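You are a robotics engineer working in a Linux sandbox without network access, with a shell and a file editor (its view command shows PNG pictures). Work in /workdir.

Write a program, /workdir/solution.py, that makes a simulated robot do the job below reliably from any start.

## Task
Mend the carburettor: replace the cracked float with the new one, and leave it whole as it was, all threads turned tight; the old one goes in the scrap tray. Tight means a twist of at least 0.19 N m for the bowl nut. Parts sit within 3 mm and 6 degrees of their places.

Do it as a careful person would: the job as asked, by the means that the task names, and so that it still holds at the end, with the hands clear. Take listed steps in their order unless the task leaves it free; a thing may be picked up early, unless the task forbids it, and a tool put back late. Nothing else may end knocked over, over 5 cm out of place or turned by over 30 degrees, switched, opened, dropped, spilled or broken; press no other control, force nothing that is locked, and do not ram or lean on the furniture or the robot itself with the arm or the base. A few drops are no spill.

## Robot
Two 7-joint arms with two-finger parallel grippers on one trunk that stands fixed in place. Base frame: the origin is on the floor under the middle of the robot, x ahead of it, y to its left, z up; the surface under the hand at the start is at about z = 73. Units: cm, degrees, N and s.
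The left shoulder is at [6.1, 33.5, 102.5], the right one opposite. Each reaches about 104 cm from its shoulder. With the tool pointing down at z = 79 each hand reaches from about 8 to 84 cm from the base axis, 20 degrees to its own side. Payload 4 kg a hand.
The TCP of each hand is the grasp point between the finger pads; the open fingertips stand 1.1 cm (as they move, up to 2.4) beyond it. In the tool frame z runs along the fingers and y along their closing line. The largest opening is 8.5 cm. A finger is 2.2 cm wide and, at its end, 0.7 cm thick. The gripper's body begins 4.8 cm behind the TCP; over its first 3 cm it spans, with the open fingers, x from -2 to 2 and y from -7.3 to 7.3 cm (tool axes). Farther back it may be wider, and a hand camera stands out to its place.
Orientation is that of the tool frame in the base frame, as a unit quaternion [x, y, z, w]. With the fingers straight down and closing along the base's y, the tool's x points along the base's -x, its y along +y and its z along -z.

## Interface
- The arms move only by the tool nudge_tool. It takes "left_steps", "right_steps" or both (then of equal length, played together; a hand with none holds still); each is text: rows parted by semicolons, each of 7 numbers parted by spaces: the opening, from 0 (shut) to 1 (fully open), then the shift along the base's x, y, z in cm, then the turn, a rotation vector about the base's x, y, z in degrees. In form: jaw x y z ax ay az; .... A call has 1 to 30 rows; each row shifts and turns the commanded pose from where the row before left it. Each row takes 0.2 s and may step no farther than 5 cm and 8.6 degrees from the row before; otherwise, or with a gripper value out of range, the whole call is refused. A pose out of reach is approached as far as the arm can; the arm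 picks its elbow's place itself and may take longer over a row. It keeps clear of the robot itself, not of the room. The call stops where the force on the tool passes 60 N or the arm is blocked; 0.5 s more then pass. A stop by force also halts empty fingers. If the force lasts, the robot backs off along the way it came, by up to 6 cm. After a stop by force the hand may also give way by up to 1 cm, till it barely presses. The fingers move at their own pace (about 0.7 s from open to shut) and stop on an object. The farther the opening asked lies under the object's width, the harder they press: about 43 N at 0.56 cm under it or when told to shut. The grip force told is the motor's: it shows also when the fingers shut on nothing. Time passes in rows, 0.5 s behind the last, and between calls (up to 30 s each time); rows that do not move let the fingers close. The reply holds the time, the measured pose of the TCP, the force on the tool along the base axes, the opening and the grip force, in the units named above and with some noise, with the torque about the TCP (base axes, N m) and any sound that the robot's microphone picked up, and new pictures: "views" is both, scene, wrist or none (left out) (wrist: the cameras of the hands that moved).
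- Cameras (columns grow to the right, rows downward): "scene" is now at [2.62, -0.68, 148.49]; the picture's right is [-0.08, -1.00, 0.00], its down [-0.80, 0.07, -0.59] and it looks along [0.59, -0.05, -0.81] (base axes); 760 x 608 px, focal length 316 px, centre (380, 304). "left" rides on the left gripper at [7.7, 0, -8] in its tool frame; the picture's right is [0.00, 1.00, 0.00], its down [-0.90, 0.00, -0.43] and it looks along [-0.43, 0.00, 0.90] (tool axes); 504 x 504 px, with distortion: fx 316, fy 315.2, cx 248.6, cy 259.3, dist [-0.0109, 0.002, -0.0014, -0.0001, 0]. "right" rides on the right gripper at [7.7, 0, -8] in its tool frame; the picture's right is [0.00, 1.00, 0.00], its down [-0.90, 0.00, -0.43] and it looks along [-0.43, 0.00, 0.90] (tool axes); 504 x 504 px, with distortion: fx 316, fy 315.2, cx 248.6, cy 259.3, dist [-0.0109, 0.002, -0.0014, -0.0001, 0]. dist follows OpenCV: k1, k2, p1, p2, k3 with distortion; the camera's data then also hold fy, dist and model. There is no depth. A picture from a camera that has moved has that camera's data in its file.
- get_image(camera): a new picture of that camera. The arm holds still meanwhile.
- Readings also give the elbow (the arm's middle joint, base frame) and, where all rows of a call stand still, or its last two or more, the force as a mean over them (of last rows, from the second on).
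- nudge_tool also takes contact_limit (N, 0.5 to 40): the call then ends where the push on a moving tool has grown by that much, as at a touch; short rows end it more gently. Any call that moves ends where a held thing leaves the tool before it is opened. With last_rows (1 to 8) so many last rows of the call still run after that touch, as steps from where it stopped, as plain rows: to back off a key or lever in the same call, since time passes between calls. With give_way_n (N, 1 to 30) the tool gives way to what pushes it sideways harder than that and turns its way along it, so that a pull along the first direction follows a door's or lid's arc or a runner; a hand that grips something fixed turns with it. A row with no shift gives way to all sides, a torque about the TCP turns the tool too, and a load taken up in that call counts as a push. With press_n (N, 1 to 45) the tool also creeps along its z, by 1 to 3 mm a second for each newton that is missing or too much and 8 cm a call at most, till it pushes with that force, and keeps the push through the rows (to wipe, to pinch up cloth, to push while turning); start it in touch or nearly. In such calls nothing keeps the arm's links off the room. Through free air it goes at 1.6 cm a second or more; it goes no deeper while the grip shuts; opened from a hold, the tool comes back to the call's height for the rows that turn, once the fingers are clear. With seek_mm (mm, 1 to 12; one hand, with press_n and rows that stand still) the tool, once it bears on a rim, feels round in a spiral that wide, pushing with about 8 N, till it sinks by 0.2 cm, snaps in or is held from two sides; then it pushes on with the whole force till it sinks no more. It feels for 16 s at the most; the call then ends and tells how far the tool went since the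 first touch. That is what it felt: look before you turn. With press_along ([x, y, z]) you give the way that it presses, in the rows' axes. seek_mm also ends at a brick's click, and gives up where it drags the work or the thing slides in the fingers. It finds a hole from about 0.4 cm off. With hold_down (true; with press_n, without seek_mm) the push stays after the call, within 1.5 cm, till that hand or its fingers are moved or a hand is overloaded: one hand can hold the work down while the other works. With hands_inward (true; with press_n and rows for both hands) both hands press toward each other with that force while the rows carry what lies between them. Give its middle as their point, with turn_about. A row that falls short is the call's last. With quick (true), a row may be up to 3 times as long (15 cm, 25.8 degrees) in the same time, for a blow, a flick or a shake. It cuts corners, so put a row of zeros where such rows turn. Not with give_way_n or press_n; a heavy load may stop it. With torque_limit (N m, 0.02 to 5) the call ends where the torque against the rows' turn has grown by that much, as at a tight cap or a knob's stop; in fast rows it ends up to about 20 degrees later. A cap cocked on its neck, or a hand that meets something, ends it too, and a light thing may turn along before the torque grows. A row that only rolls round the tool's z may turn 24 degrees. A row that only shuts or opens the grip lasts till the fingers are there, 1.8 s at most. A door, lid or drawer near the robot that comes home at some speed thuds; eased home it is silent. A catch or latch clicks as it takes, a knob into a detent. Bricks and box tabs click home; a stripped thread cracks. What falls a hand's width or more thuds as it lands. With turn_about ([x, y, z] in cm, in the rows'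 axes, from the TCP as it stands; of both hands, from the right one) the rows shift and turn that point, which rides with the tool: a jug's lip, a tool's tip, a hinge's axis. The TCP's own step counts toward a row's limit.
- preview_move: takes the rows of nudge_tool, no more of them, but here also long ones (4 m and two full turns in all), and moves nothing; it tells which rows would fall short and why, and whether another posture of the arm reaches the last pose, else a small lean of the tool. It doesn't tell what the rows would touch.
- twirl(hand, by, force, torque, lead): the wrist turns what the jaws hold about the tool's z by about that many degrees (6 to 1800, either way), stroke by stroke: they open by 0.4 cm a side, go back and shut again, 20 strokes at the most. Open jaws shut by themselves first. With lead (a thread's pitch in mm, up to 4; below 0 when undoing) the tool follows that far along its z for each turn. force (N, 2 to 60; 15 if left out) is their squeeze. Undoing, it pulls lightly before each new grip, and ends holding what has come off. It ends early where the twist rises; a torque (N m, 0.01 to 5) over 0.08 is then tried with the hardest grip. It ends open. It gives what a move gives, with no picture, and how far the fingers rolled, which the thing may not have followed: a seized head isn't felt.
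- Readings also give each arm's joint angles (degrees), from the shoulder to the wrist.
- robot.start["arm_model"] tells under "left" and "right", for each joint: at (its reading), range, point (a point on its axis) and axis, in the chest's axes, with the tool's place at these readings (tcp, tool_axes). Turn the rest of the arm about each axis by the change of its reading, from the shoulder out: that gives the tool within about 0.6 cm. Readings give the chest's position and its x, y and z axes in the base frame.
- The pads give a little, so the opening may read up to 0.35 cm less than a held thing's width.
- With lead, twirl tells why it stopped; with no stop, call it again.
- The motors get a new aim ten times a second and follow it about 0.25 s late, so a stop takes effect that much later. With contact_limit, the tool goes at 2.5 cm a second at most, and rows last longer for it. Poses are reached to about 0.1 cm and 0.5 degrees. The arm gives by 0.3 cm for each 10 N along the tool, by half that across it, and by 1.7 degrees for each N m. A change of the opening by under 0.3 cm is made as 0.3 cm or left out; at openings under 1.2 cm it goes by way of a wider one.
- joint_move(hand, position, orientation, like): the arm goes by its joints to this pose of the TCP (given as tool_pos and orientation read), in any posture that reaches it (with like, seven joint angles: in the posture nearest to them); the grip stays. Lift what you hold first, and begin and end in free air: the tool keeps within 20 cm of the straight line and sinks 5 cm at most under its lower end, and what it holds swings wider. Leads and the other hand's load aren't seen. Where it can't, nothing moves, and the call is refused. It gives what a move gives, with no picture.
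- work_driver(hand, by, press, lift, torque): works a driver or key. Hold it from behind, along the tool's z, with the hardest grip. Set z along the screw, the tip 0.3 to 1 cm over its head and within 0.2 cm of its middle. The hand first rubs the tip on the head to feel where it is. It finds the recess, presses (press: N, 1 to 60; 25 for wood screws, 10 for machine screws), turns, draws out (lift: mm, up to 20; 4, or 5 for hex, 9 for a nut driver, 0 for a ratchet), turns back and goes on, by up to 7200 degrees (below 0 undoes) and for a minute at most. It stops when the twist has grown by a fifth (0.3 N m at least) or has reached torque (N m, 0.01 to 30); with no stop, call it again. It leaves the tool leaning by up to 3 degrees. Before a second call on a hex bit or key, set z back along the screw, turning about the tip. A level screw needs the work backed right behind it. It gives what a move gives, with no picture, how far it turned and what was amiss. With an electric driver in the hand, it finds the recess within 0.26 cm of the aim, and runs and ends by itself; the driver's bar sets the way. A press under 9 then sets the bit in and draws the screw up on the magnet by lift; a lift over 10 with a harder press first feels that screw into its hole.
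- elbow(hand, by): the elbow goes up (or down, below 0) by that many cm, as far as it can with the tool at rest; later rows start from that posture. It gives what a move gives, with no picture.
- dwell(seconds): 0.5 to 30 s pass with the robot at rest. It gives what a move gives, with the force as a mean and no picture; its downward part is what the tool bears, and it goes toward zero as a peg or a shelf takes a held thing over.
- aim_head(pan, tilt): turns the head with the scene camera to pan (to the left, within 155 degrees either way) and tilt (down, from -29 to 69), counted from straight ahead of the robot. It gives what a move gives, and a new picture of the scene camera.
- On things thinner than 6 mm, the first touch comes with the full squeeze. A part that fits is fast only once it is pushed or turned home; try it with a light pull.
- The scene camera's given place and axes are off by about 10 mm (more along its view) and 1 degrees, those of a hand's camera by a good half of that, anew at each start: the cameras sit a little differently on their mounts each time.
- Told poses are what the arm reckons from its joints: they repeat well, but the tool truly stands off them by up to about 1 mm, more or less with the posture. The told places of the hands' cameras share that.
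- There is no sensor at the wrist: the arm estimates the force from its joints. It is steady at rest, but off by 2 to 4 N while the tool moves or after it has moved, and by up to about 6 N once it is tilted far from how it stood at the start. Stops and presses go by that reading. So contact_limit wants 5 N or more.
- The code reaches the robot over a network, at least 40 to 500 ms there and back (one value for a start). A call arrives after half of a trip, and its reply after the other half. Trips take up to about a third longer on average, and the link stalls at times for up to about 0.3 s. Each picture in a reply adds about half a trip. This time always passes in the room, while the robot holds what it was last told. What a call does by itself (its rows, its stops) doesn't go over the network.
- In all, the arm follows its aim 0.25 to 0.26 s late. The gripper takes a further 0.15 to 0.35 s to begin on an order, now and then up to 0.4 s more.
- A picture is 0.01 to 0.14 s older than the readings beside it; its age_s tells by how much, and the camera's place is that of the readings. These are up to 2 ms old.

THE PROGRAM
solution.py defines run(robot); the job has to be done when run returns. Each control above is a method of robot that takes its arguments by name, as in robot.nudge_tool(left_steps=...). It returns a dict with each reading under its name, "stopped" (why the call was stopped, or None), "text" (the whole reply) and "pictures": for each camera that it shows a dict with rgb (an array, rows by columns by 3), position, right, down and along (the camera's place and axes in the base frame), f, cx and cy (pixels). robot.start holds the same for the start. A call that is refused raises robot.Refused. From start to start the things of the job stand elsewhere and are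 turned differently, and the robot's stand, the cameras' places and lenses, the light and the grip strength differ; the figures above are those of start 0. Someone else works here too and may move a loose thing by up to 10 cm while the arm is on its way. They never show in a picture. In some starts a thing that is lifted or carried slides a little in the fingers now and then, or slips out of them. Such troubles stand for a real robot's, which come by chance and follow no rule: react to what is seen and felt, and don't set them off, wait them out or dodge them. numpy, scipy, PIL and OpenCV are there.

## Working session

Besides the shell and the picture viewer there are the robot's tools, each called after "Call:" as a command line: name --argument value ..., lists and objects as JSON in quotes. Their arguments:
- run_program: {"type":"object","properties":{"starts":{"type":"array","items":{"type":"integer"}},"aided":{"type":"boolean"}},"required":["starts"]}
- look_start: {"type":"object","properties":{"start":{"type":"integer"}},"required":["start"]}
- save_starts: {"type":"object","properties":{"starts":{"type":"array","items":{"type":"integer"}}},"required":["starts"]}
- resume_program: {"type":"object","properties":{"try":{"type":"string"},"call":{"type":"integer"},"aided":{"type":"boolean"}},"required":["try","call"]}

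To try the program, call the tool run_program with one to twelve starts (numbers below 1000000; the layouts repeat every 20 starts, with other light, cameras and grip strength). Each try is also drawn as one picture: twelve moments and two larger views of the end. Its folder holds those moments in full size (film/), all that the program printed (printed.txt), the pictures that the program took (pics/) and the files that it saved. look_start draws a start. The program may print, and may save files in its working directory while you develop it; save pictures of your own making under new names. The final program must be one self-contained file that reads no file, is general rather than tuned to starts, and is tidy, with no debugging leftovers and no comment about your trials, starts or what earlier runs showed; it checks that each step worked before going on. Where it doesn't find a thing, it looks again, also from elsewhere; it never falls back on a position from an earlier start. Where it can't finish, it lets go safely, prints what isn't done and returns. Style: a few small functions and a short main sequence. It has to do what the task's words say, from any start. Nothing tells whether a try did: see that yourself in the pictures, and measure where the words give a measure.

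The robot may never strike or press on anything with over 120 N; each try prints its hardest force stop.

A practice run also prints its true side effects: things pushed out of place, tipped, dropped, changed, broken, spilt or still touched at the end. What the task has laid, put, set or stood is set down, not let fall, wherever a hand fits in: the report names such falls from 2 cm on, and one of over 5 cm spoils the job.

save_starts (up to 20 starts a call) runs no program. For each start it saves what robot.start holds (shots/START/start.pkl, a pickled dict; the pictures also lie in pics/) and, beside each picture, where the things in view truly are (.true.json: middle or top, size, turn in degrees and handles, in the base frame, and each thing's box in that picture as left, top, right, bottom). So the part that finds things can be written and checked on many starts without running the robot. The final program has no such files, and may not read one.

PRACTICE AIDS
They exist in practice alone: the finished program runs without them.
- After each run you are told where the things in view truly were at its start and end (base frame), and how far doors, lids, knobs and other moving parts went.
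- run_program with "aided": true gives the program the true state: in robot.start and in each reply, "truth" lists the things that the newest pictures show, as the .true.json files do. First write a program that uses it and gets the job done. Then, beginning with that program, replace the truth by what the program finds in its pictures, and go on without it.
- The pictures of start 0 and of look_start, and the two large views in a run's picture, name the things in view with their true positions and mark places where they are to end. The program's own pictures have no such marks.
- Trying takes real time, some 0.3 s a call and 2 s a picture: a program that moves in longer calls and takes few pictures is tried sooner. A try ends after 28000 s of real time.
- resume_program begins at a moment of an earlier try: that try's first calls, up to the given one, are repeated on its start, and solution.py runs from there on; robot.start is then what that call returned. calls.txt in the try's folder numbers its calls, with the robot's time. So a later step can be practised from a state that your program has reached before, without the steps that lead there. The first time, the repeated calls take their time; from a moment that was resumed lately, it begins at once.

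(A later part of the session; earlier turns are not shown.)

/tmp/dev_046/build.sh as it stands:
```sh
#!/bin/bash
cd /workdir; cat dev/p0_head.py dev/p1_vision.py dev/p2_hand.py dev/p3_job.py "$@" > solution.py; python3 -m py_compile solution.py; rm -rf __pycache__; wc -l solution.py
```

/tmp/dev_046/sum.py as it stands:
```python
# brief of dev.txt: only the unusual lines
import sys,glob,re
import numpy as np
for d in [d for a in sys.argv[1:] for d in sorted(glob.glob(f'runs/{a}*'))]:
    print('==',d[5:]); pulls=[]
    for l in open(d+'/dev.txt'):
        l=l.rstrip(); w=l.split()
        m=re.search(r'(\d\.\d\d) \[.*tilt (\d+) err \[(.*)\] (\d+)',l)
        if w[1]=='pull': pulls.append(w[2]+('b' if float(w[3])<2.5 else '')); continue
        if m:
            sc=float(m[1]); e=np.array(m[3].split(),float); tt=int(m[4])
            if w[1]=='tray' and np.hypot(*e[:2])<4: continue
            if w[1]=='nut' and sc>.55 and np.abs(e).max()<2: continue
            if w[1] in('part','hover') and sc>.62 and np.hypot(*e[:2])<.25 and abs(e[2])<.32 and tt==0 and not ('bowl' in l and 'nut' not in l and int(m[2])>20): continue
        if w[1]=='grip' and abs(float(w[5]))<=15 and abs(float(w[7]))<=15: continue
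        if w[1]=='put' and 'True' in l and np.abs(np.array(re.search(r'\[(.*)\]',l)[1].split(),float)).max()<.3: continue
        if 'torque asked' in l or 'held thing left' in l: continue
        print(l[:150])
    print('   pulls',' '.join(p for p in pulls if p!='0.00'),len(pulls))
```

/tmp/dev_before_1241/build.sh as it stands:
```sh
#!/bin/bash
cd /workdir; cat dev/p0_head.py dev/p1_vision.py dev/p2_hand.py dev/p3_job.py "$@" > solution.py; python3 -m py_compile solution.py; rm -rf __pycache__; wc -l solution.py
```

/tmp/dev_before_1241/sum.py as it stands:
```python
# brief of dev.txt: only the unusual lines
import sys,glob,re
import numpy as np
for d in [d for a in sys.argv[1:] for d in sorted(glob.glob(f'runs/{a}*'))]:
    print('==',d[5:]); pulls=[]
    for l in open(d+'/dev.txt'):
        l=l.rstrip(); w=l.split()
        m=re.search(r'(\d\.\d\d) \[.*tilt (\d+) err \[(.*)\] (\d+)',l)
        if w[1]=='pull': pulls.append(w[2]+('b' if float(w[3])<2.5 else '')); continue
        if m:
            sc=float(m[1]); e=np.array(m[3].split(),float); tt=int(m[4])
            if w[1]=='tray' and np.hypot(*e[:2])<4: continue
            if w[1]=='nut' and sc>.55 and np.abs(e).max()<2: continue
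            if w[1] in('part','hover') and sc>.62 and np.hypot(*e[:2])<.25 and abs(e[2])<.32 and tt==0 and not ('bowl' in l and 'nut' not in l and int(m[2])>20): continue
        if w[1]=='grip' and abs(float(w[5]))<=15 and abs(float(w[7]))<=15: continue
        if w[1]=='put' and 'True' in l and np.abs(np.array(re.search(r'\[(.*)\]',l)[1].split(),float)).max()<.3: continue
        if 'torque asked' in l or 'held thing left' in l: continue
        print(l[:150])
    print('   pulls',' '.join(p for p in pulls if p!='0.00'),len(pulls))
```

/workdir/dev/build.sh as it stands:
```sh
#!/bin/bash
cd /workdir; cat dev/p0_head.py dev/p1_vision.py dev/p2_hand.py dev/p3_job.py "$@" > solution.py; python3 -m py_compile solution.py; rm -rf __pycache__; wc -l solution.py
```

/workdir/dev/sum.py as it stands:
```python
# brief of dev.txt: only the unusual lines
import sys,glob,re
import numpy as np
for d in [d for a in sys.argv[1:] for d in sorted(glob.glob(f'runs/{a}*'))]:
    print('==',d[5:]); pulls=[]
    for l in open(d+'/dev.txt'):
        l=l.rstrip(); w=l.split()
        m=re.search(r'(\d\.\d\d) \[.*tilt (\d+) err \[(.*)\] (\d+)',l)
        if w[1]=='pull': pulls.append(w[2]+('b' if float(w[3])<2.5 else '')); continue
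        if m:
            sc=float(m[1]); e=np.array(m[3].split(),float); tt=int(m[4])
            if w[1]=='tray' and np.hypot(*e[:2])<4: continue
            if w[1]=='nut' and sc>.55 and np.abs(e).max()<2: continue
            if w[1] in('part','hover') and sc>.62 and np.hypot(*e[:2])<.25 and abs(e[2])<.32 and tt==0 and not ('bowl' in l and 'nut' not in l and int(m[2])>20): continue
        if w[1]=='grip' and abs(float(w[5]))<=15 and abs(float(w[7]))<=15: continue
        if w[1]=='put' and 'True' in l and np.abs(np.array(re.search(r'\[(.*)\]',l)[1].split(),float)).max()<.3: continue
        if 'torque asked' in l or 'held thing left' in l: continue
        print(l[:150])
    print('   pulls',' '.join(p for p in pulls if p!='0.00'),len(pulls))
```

Call:
run_program --starts '[54408,56610,7010,288]' --aided true

```text
start 54408: the program ran to its end; ended at 1168 s after 429 calls; force stops 0; side effects: none; picture: runs/073_start54408/film.png
truly, at the start (base frame, cm): new float middle [54.3, -6.7, 74.0], turned 131.0 degrees; float bowl middle [54.2, 5.0, 80.7], turned -90.0 degrees; bowl nut middle [54.2, 5.0, 83.6], turned -90.0 degrees; scrap tray top [66.2, 17.0, 73.4], turned -90.0 degrees; flange nut middle [52.9, 31.0, 74.8], turned -90.0 degrees; stem seal middle [52.9, 35.5, 74.8], turned -90.0 degrees; outer valve spring middle [58.6, 35.0, 75.9], turned -90.0 degrees; spring seat middle [52.9, 40.3, 75.2], turned -90.0 degrees; inner valve spring middle [58.6, 40.3, 75.9], turned -90.0 degrees; variator boss middle [51.7, -16.0, 74.9], turned -90.0 degrees; rocker carrier middle [64.5, 33.2, 75.1], turned -90.0 degrees; spring retainer middle [64.7, 40.7, 74.8], turned -90.0 degrees; plate slide middle [57.2, -15.8, 73.8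], turned -90.0 degrees; lapped cylinder head middle [59.0, 51.6, 80.6], turned -90.0 degrees; scrap tray middle [66.2, 17.0, 74.2], turned -90.0 degrees; plate slide middle [61.7, -15.8, 73.8], turned -90.0 degrees
truly, at the end (base frame, cm): float bowl middle [54.2, 4.9, 80.7], turned -118.0 degrees; bowl nut middle [54.2, 5.0, 83.6], turned -111.0 degrees; cracked float middle [66.0, 16.8, 74.4], turned -145.0 degrees; scrap tray top [66.2, 17.0, 73.4], turned -90.0 degrees; roller weight middle [51.7, -49.0, 74.7], turned -90.0 degrees; lapped cylinder head middle [59.0, 51.6, 80.6], turned -90.0 degrees; roller weight middle [51.7, -44.5, 74.7], turned -90.0 degrees; roller weight middle [56.7, -49.0, 74.7], turned -90.0 degrees; spring seat middle [52.9, 62.7, 75.2], turned -90.0 degrees; spring seat middle [52.9, 40.3, 75.2], turned -90.0 degrees; roller weight middle [51.7, -40.0, 74.7], turned -90.0 degrees; roller weight middle [56.7, -44.5, 74.7], turned -90.0 degrees; roller holder middle [54.2, -44.5, 73.5], turned -90.0 degrees; inner valve spring middle [58.6, 62.7, 75.9], turned -90.0 degrees; inner valve spring middle [58.6, 40.3, 75.9], turned -90.0 degrees; parts board middle [58.9, 51.5, 74.2], turned -90.0 degrees
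The carburettor is mended.

start 56610: the program ran to its end; ended at 1320 s after 501 calls; force stops 0; side effects: none; picture: runs/073_start56610/film.png
truly, at the start (base frame, cm): new float middle [78.0, 2.7, 74.0], turned 159.0 degrees; float bowl middle [64.2, 5.0, 80.7], turned -90.0 degrees; bowl nut middle [64.2, 5.0, 83.6], turned -90.0 degrees; scrap tray top [76.2, 17.0, 73.4], turned -90.0 degrees; variator boss middle [61.7, -16.0, 74.9], turned -90.0 degrees; plate slide middle [67.2, -15.8, 73.8], turned -90.0 degrees; flange nut middle [62.9, 31.0, 74.8], turned -90.0 degrees; stem seal middle [62.9, 35.5, 74.8], turned -90.0 degrees; plate slide middle [71.7, -15.8, 73.8], turned -90.0 degrees; roller weight middle [61.7, -40.0, 74.7], turned -90.0 degrees; spring seat middle [62.9, 40.3, 75.2], turned -90.0 degrees
truly, at the end (base frame, cm): float bowl middle [64.2, 4.9, 80.7], turned -116.0 degrees; bowl nut middle [64.2, 5.0, 83.6], turned -116.0 degrees; cracked float middle [76.2, 17.0, 74.4], turned -2.0 degrees; scrap tray top [76.2, 17.0, 73.4], turned -90.0 degrees; roller weight middle [61.7, -49.0, 74.7], turned -90.0 degrees; roller weight middle [61.7, -44.5, 74.7], turned -90.0 degrees; spring seat middle [62.9, 62.7, 75.2], turned -90.0 degrees; roller weight middle [61.7, -40.0, 74.7], turned -90.0 degrees; spring seat middle [62.9, 40.3, 75.2], turned -90.0 degrees; lapped cylinder head middle [69.0, 51.6, 80.6], turned -90.0 degrees; roller weight middle [66.7, -49.0, 74.7], turned -90.0 degrees; roller holder middle [64.2, -44.5, 73.5], turned -90.0 degrees; roller weight middle [66.7, -44.5, 74.7], turned -90.0 degrees; stem seal middle [62.9, 35.5, 74.8], turned -90.0 degrees; inner valve spring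 middle [68.6, 62.7, 75.9], turned -90.0 degrees; roller weight middle [66.7, -40.0, 74.7], turned -90.0 degrees
jet baffle: it slipped out of the fingers
jet baffle: it slipped out of the fingers
jet baffle: the fingers did not close on it
The carburettor is mended.

start 7010: the program ran to its end; ended at 1169 s after 457 calls; force stops 0; side effects: none; picture: runs/073_start7010/film.png
truly, at the start (base frame, cm): new float middle [78.0, 2.6, 74.0], turned 159.0 degrees; float bowl middle [64.2, 5.0, 80.7], turned -90.0 degrees; bowl nut middle [64.2, 5.0, 83.6], turned -90.0 degrees; scrap tray top [76.2, 17.0, 73.4], turned -90.0 degrees; flange nut middle [62.9, 31.0, 74.8], turned -90.0 degrees; stem seal middle [62.9, 35.5, 74.8], turned -90.0 degrees; spring seat middle [62.9, 40.3, 75.2], turned -90.0 degrees; outer valve spring middle [68.6, 35.0, 75.9], turned -90.0 degrees; inner valve spring middle [68.6, 40.3, 75.9], turned -90.0 degrees; rocker carrier middle [74.5, 33.2, 75.1], turned -90.0 degrees; variator boss middle [61.7, -16.0, 74.9], turned -90.0 degrees; spring retainer middle [74.7, 40.7, 74.8], turned -90.0 degrees; lapped cylinder head middle [69.1, 51.6, 80.6], turned -90.0 degrees; scrap tray middle [76.2, 17.0, 74.2], turned -90.0 degrees; plate slide middle [67.2, -15.9, 73.8], turned -90.0 degrees; parts board middle [68.9, 51.5, 74.2], turned -90.0 degrees
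truly, at the end (base frame, cm): float bowl middle [64.2, 5.0, 80.7], turned -128.0 degrees; bowl nut middle [64.2, 5.0, 83.6], turned -110.0 degrees; cracked float middle [76.3, 16.9, 74.4], turned -104.0 degrees; scrap tray top [76.2, 17.0, 73.4], turned -90.0 degrees; roller weight middle [61.7, -49.0, 74.7], turned -90.0 degrees; roller weight middle [61.7, -44.5, 74.7], turned -90.0 degrees; spring seat middle [62.9, 62.7, 75.2], turned -90.0 degrees; roller weight middle [61.7, -40.0, 74.7], turned -90.0 degrees; spring seat middle [62.9, 40.3, 75.2], turned -90.0 degrees; lapped cylinder head middle [69.1, 51.6, 80.6], turned -90.0 degrees; roller weight middle [66.7, -49.0, 74.7], turned -90.0 degrees; roller holder middle [64.2, -44.5, 73.5], turned -90.0 degrees; roller weight middle [66.7, -44.5, 74.7], turned -90.0 degrees; stem seal middle [62.9, 35.5, 74.8], turned -90.0 degrees; inner valve spring middle [68.6, 62.7, 75.9], turned -90.0 degrees; roller weight middle [66.7, -40.0, 74.7], turned -90.0 degrees
The carburettor is mended.

start 288: the program ran to its end; ended at 1190 s after 447 calls; force stops 0; side effects: none; picture: runs/073_start288/film.png
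truly, at the start (base frame, cm): new float middle [54.3, -6.7, 74.0], turned 131.0 degrees; float bowl middle [54.2, 5.0, 80.7], turned -90.0 degrees; bowl nut middle [54.2, 5.0, 83.6], turned -90.0 degrees; scrap tray top [66.2, 17.0, 73.4], turned -90.0 degrees; flange nut middle [52.9, 31.0, 74.8], turned -90.0 degrees; outer valve spring middle [58.6, 35.0, 75.9], turned -90.0 degrees; stem seal middle [52.9, 35.5, 74.8], turned -90.0 degrees; rocker carrier middle [64.5, 33.2, 75.1], turned -90.0 degrees; scrap tray middle [66.2, 17.0, 74.2], turned -90.0 degrees; spring seat middle [52.9, 40.3, 75.2], turned -90.0 degrees; inner valve spring middle [58.6, 40.3, 75.9], turned -90.0 degrees; variator boss middle [51.7, -16.0, 74.9], turned -90.0 degrees; spring retainer middle [64.7, 40.7, 74.8], turned -90.0 degrees; plate slide middle [57.2, -15.8, 73.8], turned -90.0 degrees; plate slide middle [61.7, -15.8, 73.8], turned -90.0 degrees; lapped cylinder head middle [59.0, 51.6, 80.6], turned -90.0 degrees
truly, at the end (base frame, cm): float bowl middle [54.2, 5.1, 80.7], turned -131.0 degrees; bowl nut middle [54.2, 5.0, 83.6], turned -112.0 degrees; cracked float middle [66.3, 17.0, 74.4], turned -125.0 degrees; scrap tray top [66.2, 17.0, 73.4], turned -90.0 degrees; lapped cylinder head middle [59.0, 51.6, 80.6], turned -90.0 degrees; roller weight middle [51.7, -49.0, 74.7], turned -90.0 degrees; roller weight middle [51.7, -44.5, 74.7], turned -90.0 degrees; roller weight middle [56.7, -49.0, 74.7], turned -90.0 degrees; spring seat middle [52.9, 62.7, 75.2], turned -90.0 degrees; spring seat middle [52.9, 40.3, 75.2], turned -90.0 degrees; roller weight middle [51.7, -40.0, 74.7], turned -90.0 degrees; roller weight middle [56.7, -44.5, 74.7], turned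 -90.0 degrees; inner valve spring middle [58.6, 62.7, 75.9], turned -90.0 degrees; roller holder middle [54.2, -44.5, 73.5], turned -90.0 degrees; inner valve spring middle [58.6, 40.3, 75.9], turned -90.0 degrees; parts board middle [58.9, 51.5, 74.2], turned -90.0 degrees
jet baffle: it is no longer there
The carburettor is mended.
```

```bash
cd /workdir && python3 dev/sum.py 073 | grep -v "err \[-\?0\.[123]\|err \[ 0\.[123]"; grep -h "put bowl nut" runs/073*/dev.txt;  grep -v "^$" runs/073_start54408/calls.log | awk '$2>=310 && $2<=375' | sed -e 's/{} -> //' -e 's/ T \[[^]]*\]//' | cut -c1-200
```

```text
== 073_start288
  70 nut top 84.27
  70 measure left [54.37  5.23 72.97] [0.71 0.16 0.37] [ 0.14 -0.73 -0.33]
 295 put bowl nut True miss [ 0.06 -0.05  0.41] lean -0
 652 hover 96 jet baffle 0.00 [42.56 -0.93 73.47] tilt 0 err [ 3.96  3.77 -0.03] 0
 652 PRINT jet baffle: it is no longer there
 722    stop nudge_tool stopped in row 2 (left hand): it sank and bears again, or is held from two sides; the commanded pose is now th
1153 nut top 84.26
1183 PRINT The carburettor is mended.
   pulls 0.19 0.38 0.00b 13
== 073_start54408
  74 nut top 84.26
  74 measure left [53.96  5.01 72.96] [ 0.06 -0.38 -0.23] [-0.28  0.13  0.24]
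 307 put bowl nut True miss [-0.02  0.01  0.36] lean 0
 384 put float bowl True miss [ 0.1  -0.04  0.37] lean -0
 691    stop nudge_tool stopped in row 2 (left hand): it sank and bears again, or is held from two sides; the commanded pose is now th
1130 nut top 84.24
1160 PRINT The carburettor is mended.
   pulls 0.31 0.23 0.00b 13
== 073_start56610
  76 nut top 84.27
  76 measure left [64.31  4.89 72.97] [ 0.53 -0.01  0.07] [-0.01  0.03 -0.58]
 318 put bowl nut True miss [0.02 0.03 0.42] lean -0
 465 PRINT jet baffle: it slipped out of the fingers
 483 part 66 jet baffle 0.86 [52.69 -2.64 73.64] tilt 173 unseen
 498 part 70 cracked float 0.73 [64.31  4.92 80.18] tilt 0 unseen
 521 hover 76 cracked float 0.66 [64.34  4.95 80.12] tilt 0 unseen
 588 grip twist 160 lean -35 up -35 [-0.57 -0.    1.55]
 651 part 97 new float 0.94 [46.28  8.91 74.12] tilt 179 unseen
 662 hover 99 new float 0.95 [46.23  8.93 74.02] tilt 0 unseen
 704 part 103 new float 0.88 [64.38  4.75 80.17] tilt 3 unseen
 717 part 107 jet baffle 0.85 [52.72 -2.61 73.62] tilt 172 unseen
 729 hover 109 jet baffle 0.85 [52.7  -2.66 73.47] tilt 0 unseen
 738 PRINT jet baffle: it slipped out of the fingers
 778 PRINT jet baffle: the fingers did not close on it
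 843    stop nudge_tool stopped in row 2 (left hand): it sank and bears again, or is held from two sides; the commanded pose is now th
1280 nut top 84.29
1311 PRINT The carburettor is mended.
   pulls 0.19 0.39 0.00b 13
== 073_start7010
  66 nut top 84.28
  66 measure left [64.21  4.85 72.98] [ 0.12  0.3  -0.13] [ 0.26 -0.37 -0.11]
 288 put bowl nut True miss [0.08 0.07 0.41] lean 0
 500 put cracked float True miss [-0.03  0.    0.37] lean -10
 543 grip twist 190 lean -30 up -30 [-0.5  -0.    1.55]
 698    stop nudge_tool stopped in row 2 (left hand): it sank and bears again, or is held from two sides; the commanded pose is now th
1135 nut top 84.26
1163 PRINT The carburettor is mended.
   pulls 0.01 0.11 0.46 0.00b 13
 295 put bowl nut True miss [ 0.06 -0.05  0.41] lean -0
 883 put bowl nut True miss [-0.05 -0.14  0.01] lean -0
 307 put bowl nut True miss [-0.02  0.01  0.36] lean 0
 854 put bowl nut True miss [0.07 0.14 0.03] lean 0
 318 put bowl nut True miss [0.02 0.03 0.42] lean -0
1008 put bowl nut True miss [0.01 0.08 0.04] lean -0
 288 put bowl nut True miss [0.08 0.07 0.41] lean 0
 868 put bowl nut True miss [0.05 0.15 0.02] lean 0
132 311 nudge 5 j3.72 [ 0.    0.   14.64  0.06 -0.05  0.  ] [40.98  5.1  90.  ] yaw 141 z [-0. -0.] w 3.76 F [-1.4, 1.3, -1.2] q [63.6, 30.8, 37.5, 99.9, -22.0, 56.9, 21.1] 
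133 312 nudge 1 j3.72 [ 0.    0.    0.    0.07 -0.15  0.  ] [40.98  5.1  89.95] yaw 141 z [0.01 0.  ] w 3.76 F [-1.3, 1.1, -1.3] q [64.0, 30.7, 37.7, 100.3, -21.7, 56.3, 20.7] 
134 314 nudge 2 j8.50 [0. 0. 0. 0. 0. 0.] [40.97  5.09 89.97] yaw 141 z [0.01 0.  ] w 8.52 F [-1.3, 1.2, -1.2] q [64.0, 30.7, 37.6, 100.3, -21.7, 56.3, 20.7] 
135 318 nudge 18 j8.50 [  -2.04   -0.4    -0.01   -0.05    0.17 -130.47] [38.98  4.7  89.96] yaw 10 z [0. 0.] w 8.52 F [0.1, -0.4, 0.3] q [43.3, 26.1, 3.8, 101.9, -1.9, 51.9, 131.1] 
137 322 nudge 17 j8.50 [  3.22  -1.15   0.    -0.16   0.07 120.53] [42.2   3.44 89.96] yaw 131 z [-0. -0.] w 8.52 F [-1.1, 1.2, -1.5] q [61.7, 32.6, 34.8, 96.0, -21.4, 58.2, 29.3] 
139 327 nudge 16 j8.50 [ -0.64   3.51   0.     0.18  -0.19 119.67] [41.54  7.   89.99] yaw -109 z [-0. -0.] w 8.52 F [0.1, 0.6, -0.8] q [77.3, 40.5, 67.0, 102.0, -41.0, 66.0, -67.9] 
141 334 nudge 5 j8.50 [12.79 -0.03 -0.03  0.16 -0.02  8.36] [54.36  6.99 89.85] yaw -101 z [-0.01  0.  ] w 8.52 F [-0.7, -1.1, -0.5] q [58.7, 51.6, 62.8, 77.9, -45.2, 77.6, -74.6] 
143 338 nudge 16 j8.50 [   1.11   -3.29    0.11   -0.16   -0.25 -119.64] [55.45  3.58 90.15] yaw 139 z [-0.  0.] w 8.52 F [0.0, 1.3, -2.3] q [48.4, 45.9, 35.7, 70.9, -26.2, 71.3, 28.1] 
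145 342 nudge 16 j8.50 [  -3.38    0.77   -0.19   -0.06   -0.01 -119.91] [52.12  4.47 89.97] yaw 19 z [-0.01 -0.  ] w 8.52 F [0.4, 1.0, -0.9] q [35.5, 38.7, 7.1, 78.6, -5.2, 63.2, 133.0] 
147 350 nudge 6 j8.50 [-16.14   0.25  -0.01   0.03  -0.35 -11.26] [35.93  4.68 89.86] yaw 8 z [0.01 0.  ] w 8.52 F [-1.2, 0.4, -0.8] q [45.9, 23.7, 3.1, 106.2, -1.1, 49.9, 129.3] 
149 355 nudge 16 j8.50 [  3.27  -1.24   0.1   -0.44   0.13 119.82] [39.14  3.36 90.05] yaw 128 z [ 0. -0.] w 8.52 F [-0.6, -0.1, -1.4] q [63.6, 29.3, 32.2, 100.6, -18.7, 55.4, 28.0] 
151 360 nudge 17 j8.50 [ -0.44   3.51  -0.09   0.08   0.05 120.15] [38.61  6.96 89.92] yaw -112 z [-0.  0.] w 8.52 F [0.0, -0.4, -0.9] q [80.9, 36.9, 65.4, 106.3, -37.9, 62.4, -69.1] 
153 362 nudge 2 j7.00 [0. 0. 0. 0. 0. 0.] [38.62  6.98 89.91] yaw -112 z [-0.  0.] w 7.0 F [0.0, -0.5, -1.0] q [80.8, 36.9, 65.4, 106.2, -37.8, 62.5, -69.0] 
154 365 nudge 14 j7.00 [ 15.32  -1.97   0.05  -0.12   0.07 -98.92] [53.92  5.02 89.88] yaw 149 z [-0.01  0.  ] w 7.0 F [-0.8, 0.2, -1.9] q [48.5, 43.5, 34.7, 75.9, -24.9, 68.7, 18.7] 
155 366 nudge 2 j7.00 [ 0.02 -0.01 -3.4  -0.12 -0.44  0.07] [53.93  4.91 86.52] yaw 149 z [0. 0.] w 7.0 F [-0.3, -0.5, -0.8] q [49.0, 45.6, 34.6, 79.0, -26.7, 63.5, 20.0] 
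157 368 nudge 1 j7.00 [ 0.07  0.07 -1.04 -0.19  0.17 -0.18] [53.99  5.09 85.45] yaw 149 z [ 0.   -0.01] w 7.0 F [-0.2, 0.4, 0.2] q [48.5, 46.1, 34.0, 80.2, -27.3, 61.6, 20.8] 
158 372 nudge 12 j7.00 [ 0.01 -0.11 -3.47  0.31  0.27 -0.18] {'contact_limit': 8} -> [54.02  4.94 81.96] yaw 149 z [0. 0.] w 7.0 F [1.1, -0.2, -0.7] q [47.9, 49.0, 32.4, 81.3, -28.3, 57.9, 21.5] 
159 374 nudge 2 j0.00 [0. 0. 0. 0. 0. 0.] [54.03  5.04 82.02] yaw 149 z [-0.    0.01] w 5.28 F [2.3, 1.7, -0.7] q [47.9, 49.1, 32.5, 81.0, -28.1, 58.3, 21.2] 
160 375 nudge 1 j0.00 [ 0.    0.    0.5  -0.26  0.15  0.  ] [54.02  5.02 82.41] yaw 149 z [-0.01 -0.  ] w 5.28 F [1.5, 2.5, -1.7] q [47.3, 48.6, 32.1, 80.8, -28.1, 58.9, 22.0] 
```

```bash
cd /workdir && cat dev/drop.py; for d in runs/068*; do echo == $d; grep -i "cracked" $d/dev.txt | cut -c1-140 | head -14; done
```

```text
# dev: let go of things in mid carry
import random as _r
DROP=[None,0]; _take=Job.take; _play=Hand.play
def take(s,part,place,grip):
    DROP[0]=None; _take(s,part,place,grip)
    if _r.random()<PDROP and DROP[1]<MAXDROP: DROP[0]=NOW[0]+_r.uniform(.5,7)
def play(h,rows,**o):
    if h.held_width and DROP[0] is not None and not o:
        i=max(int((DROP[0]-NOW[0])/.22),0)
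        if i<len(rows) or NOW[0]+.22*len(rows)+.6>DROP[0]:
            i=min(i,len(rows)-1); rows=list(rows[:i+3])[:28]; w=(h.width+1)/WIDEST; DROP[0]=None; DROP[1]+=1
            text="; ".join(" ".join(f"{v:.4f}" for v in (0 if k<i else min(w,1),*row)) for k,row in enumerate(rows))
            h.held_width=0; h.read(h.robot.nudge_tool(**{h.side+'_steps':text})); h.opening=w*WIDEST; _play(h,np.zeros((2,6)))
            raise Retry('DROP at %s'%h.tcp)
    _play(h,rows,**o)
Job.take=take; Hand.play=play
PDROP=.55; MAXDROP=9
== runs/068_start7004
 500 part 85 cracked float 0.77 [54.14 -9.99 80.17] tilt 1 err [-0.06  0.01  0.07] 0
 520 hover 91 cracked float 0.77 [ 54.13 -10.    80.1 ] tilt 0 err [-0.07 -0.    0.  ] 0
 537 put cracked float True miss [ 0.1  -0.    0.18] lean 5
 552 part 95 cracked float 0.73 [66.19  1.94 74.46] tilt 7 err [-0.21 -0.06  0.06] 0
1833 part 224 cracked float 0.74 [66.19  1.92 74.43] tilt 7 err [-0.21 -0.08  0.03] 0
== runs/068_start7010
 475 part 71 cracked float 0.76 [64.24  4.86 80.24] tilt 2 err [ 0.04 -0.14  0.14] 0
 496 hover 77 cracked float 0.76 [64.21  4.87 80.14] tilt 0 err [ 0.01 -0.13  0.04] 0
 513 put cracked float True miss [0.01 0.03 0.35] lean -10
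 534 part 81 cracked float 0.75 [75.88 16.96 74.57] tilt 2 err [-0.02 -0.14  0.17] 0
1739 part 247 cracked float 0.76 [75.88 16.95 74.54] tilt 3 err [-0.02 -0.15  0.14] 0
== runs/068_start7012
 508 part 77 cracked float 0.76 [54.12 -4.9  80.19] tilt 1 err [-0.08  0.1   0.09] 0
 530 hover 83 cracked float 0.72 [54.14 -4.97 80.15] tilt 0 err [-0.06  0.03  0.05] 0
 541 PRINT cracked float: DROP at [ 44.62 -15.37  87.46]
 558 part 87 cracked float 0.90 [ 53.17 -11.94  74.7 ] tilt 16 err [-0.13  0.06  0.2 ] 14
 572 part 91 cracked float 0.92 [ 53.27 -11.96  74.55] tilt 13 err [-0.03  0.04  0.05] 14
 607 hover 100 cracked float 0.71 [ 53.3  -11.98  74.55] tilt 13 err [-0.    0.02  0.05] 14
 622 PRINT cracked float: DROP at [35.99  1.18 80.58]
 640 part 104 cracked float 0.89 [36.35  0.72 74.16] tilt 179 err [-0.05  0.02  0.16] 0
 675 hover 114 cracked float 0.88 [36.33  0.66 74.05] tilt 0 err [-0.07 -0.04  0.05] 0
 693 put cracked float True miss [ 0.03 -0.06  0.09] lean 0
 712 part 118 cracked float 0.66 [ 44.74 -15.33  74.49] tilt 3 err [-0.06  0.07  0.09] 0
1386 part 188 cracked float 0.65 [ 44.88 -15.48  74.58] tilt 161 err [ 0.08 -0.08  0.18] 0
== runs/068_start7015
 593 part 80 cracked float 0.78 [54.05 -0.22 80.19] tilt 178 err [-0.15 -0.22  0.09] 0
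 618 hover 86 cracked float 0.78 [54.08 -0.21 80.15] tilt 0 err [-0.12 -0.21  0.05] 0
 639 put cracked float True miss [ 0.01 -0.08  0.04] lean -0
 658 part 90 cracked float 0.67 [65.92 11.3  74.64] tilt 18 err [-0.18 -0.4   0.24] 0
2170 part 302 cracked float 0.67 [65.9  11.54 74.55] tilt 179 err [-0.2  -0.16  0.15] 0
== runs/068_start7016
 530 part 80 cracked float 0.76 [59.38  9.97 80.21] tilt 1 err [ 0.18 -0.03  0.11] 0
 553 hover 86 cracked float 0.73 [59.34  9.99 80.11] tilt 0 err [ 0.14 -0.01  0.01] 0
 565 PRINT cracked float: DROP at [71.38 21.94 87.45]
 583 part 90 cracked float 0.67 [71.53 22.07 74.5 ] tilt 12 err [ 0.23 -0.23  0.1 ] 0
2077 PRINT Stopped, as the bowl nut could not be fastened. Not done: tighten the nut, see that the cracked float is still in the tray.
== runs/068_start7019
 475 part 71 cracked float 0.73 [59.34  5.14 80.13] tilt 2 err [0.14 0.14 0.03] 0
 494 hover 77 cracked float 0.72 [59.32  5.11 80.1 ] tilt 0 err [0.12 0.11 0.  ] 0
 510 put cracked float True miss [0.03 0.04 0.34] lean -10
 530 part 81 cracked float 0.70 [66.3  -5.12 74.45] tilt 5 err [0.1  0.18 0.05] 0
1171 part 144 cracked float 0.70 [66.27 -5.12 74.41] tilt 7 err [0.07 0.18 0.01] 0
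```

```bash
cd /workdir && dev/build.sh && cp solution.py dev/final_v4.py && tail -22 solution.py
```

```text
847 solution.py
    right.get_ready()
    left.get_ready()
    base = find_carburettor(left)
    if base[1] >= -2:
        return Job(left, base)
    left.park()
    return Job(right, find_carburettor(right))


def run(robot):
    hands = Hand(robot, "left"), Hand(robot, "right")
    to_do = list(STEPS)
    try:
        job = begin(*hands)
        for name, step in STEPS.items():
            step(job)
            to_do.remove(name)
        print("The carburettor is mended.")
    except (Trouble, robot.Refused) as reason:
        print(f"Stopped, as {reason}. Not done: {', '.join(to_do)}.")
    for hand in hands:
        hand.withdraw()
```

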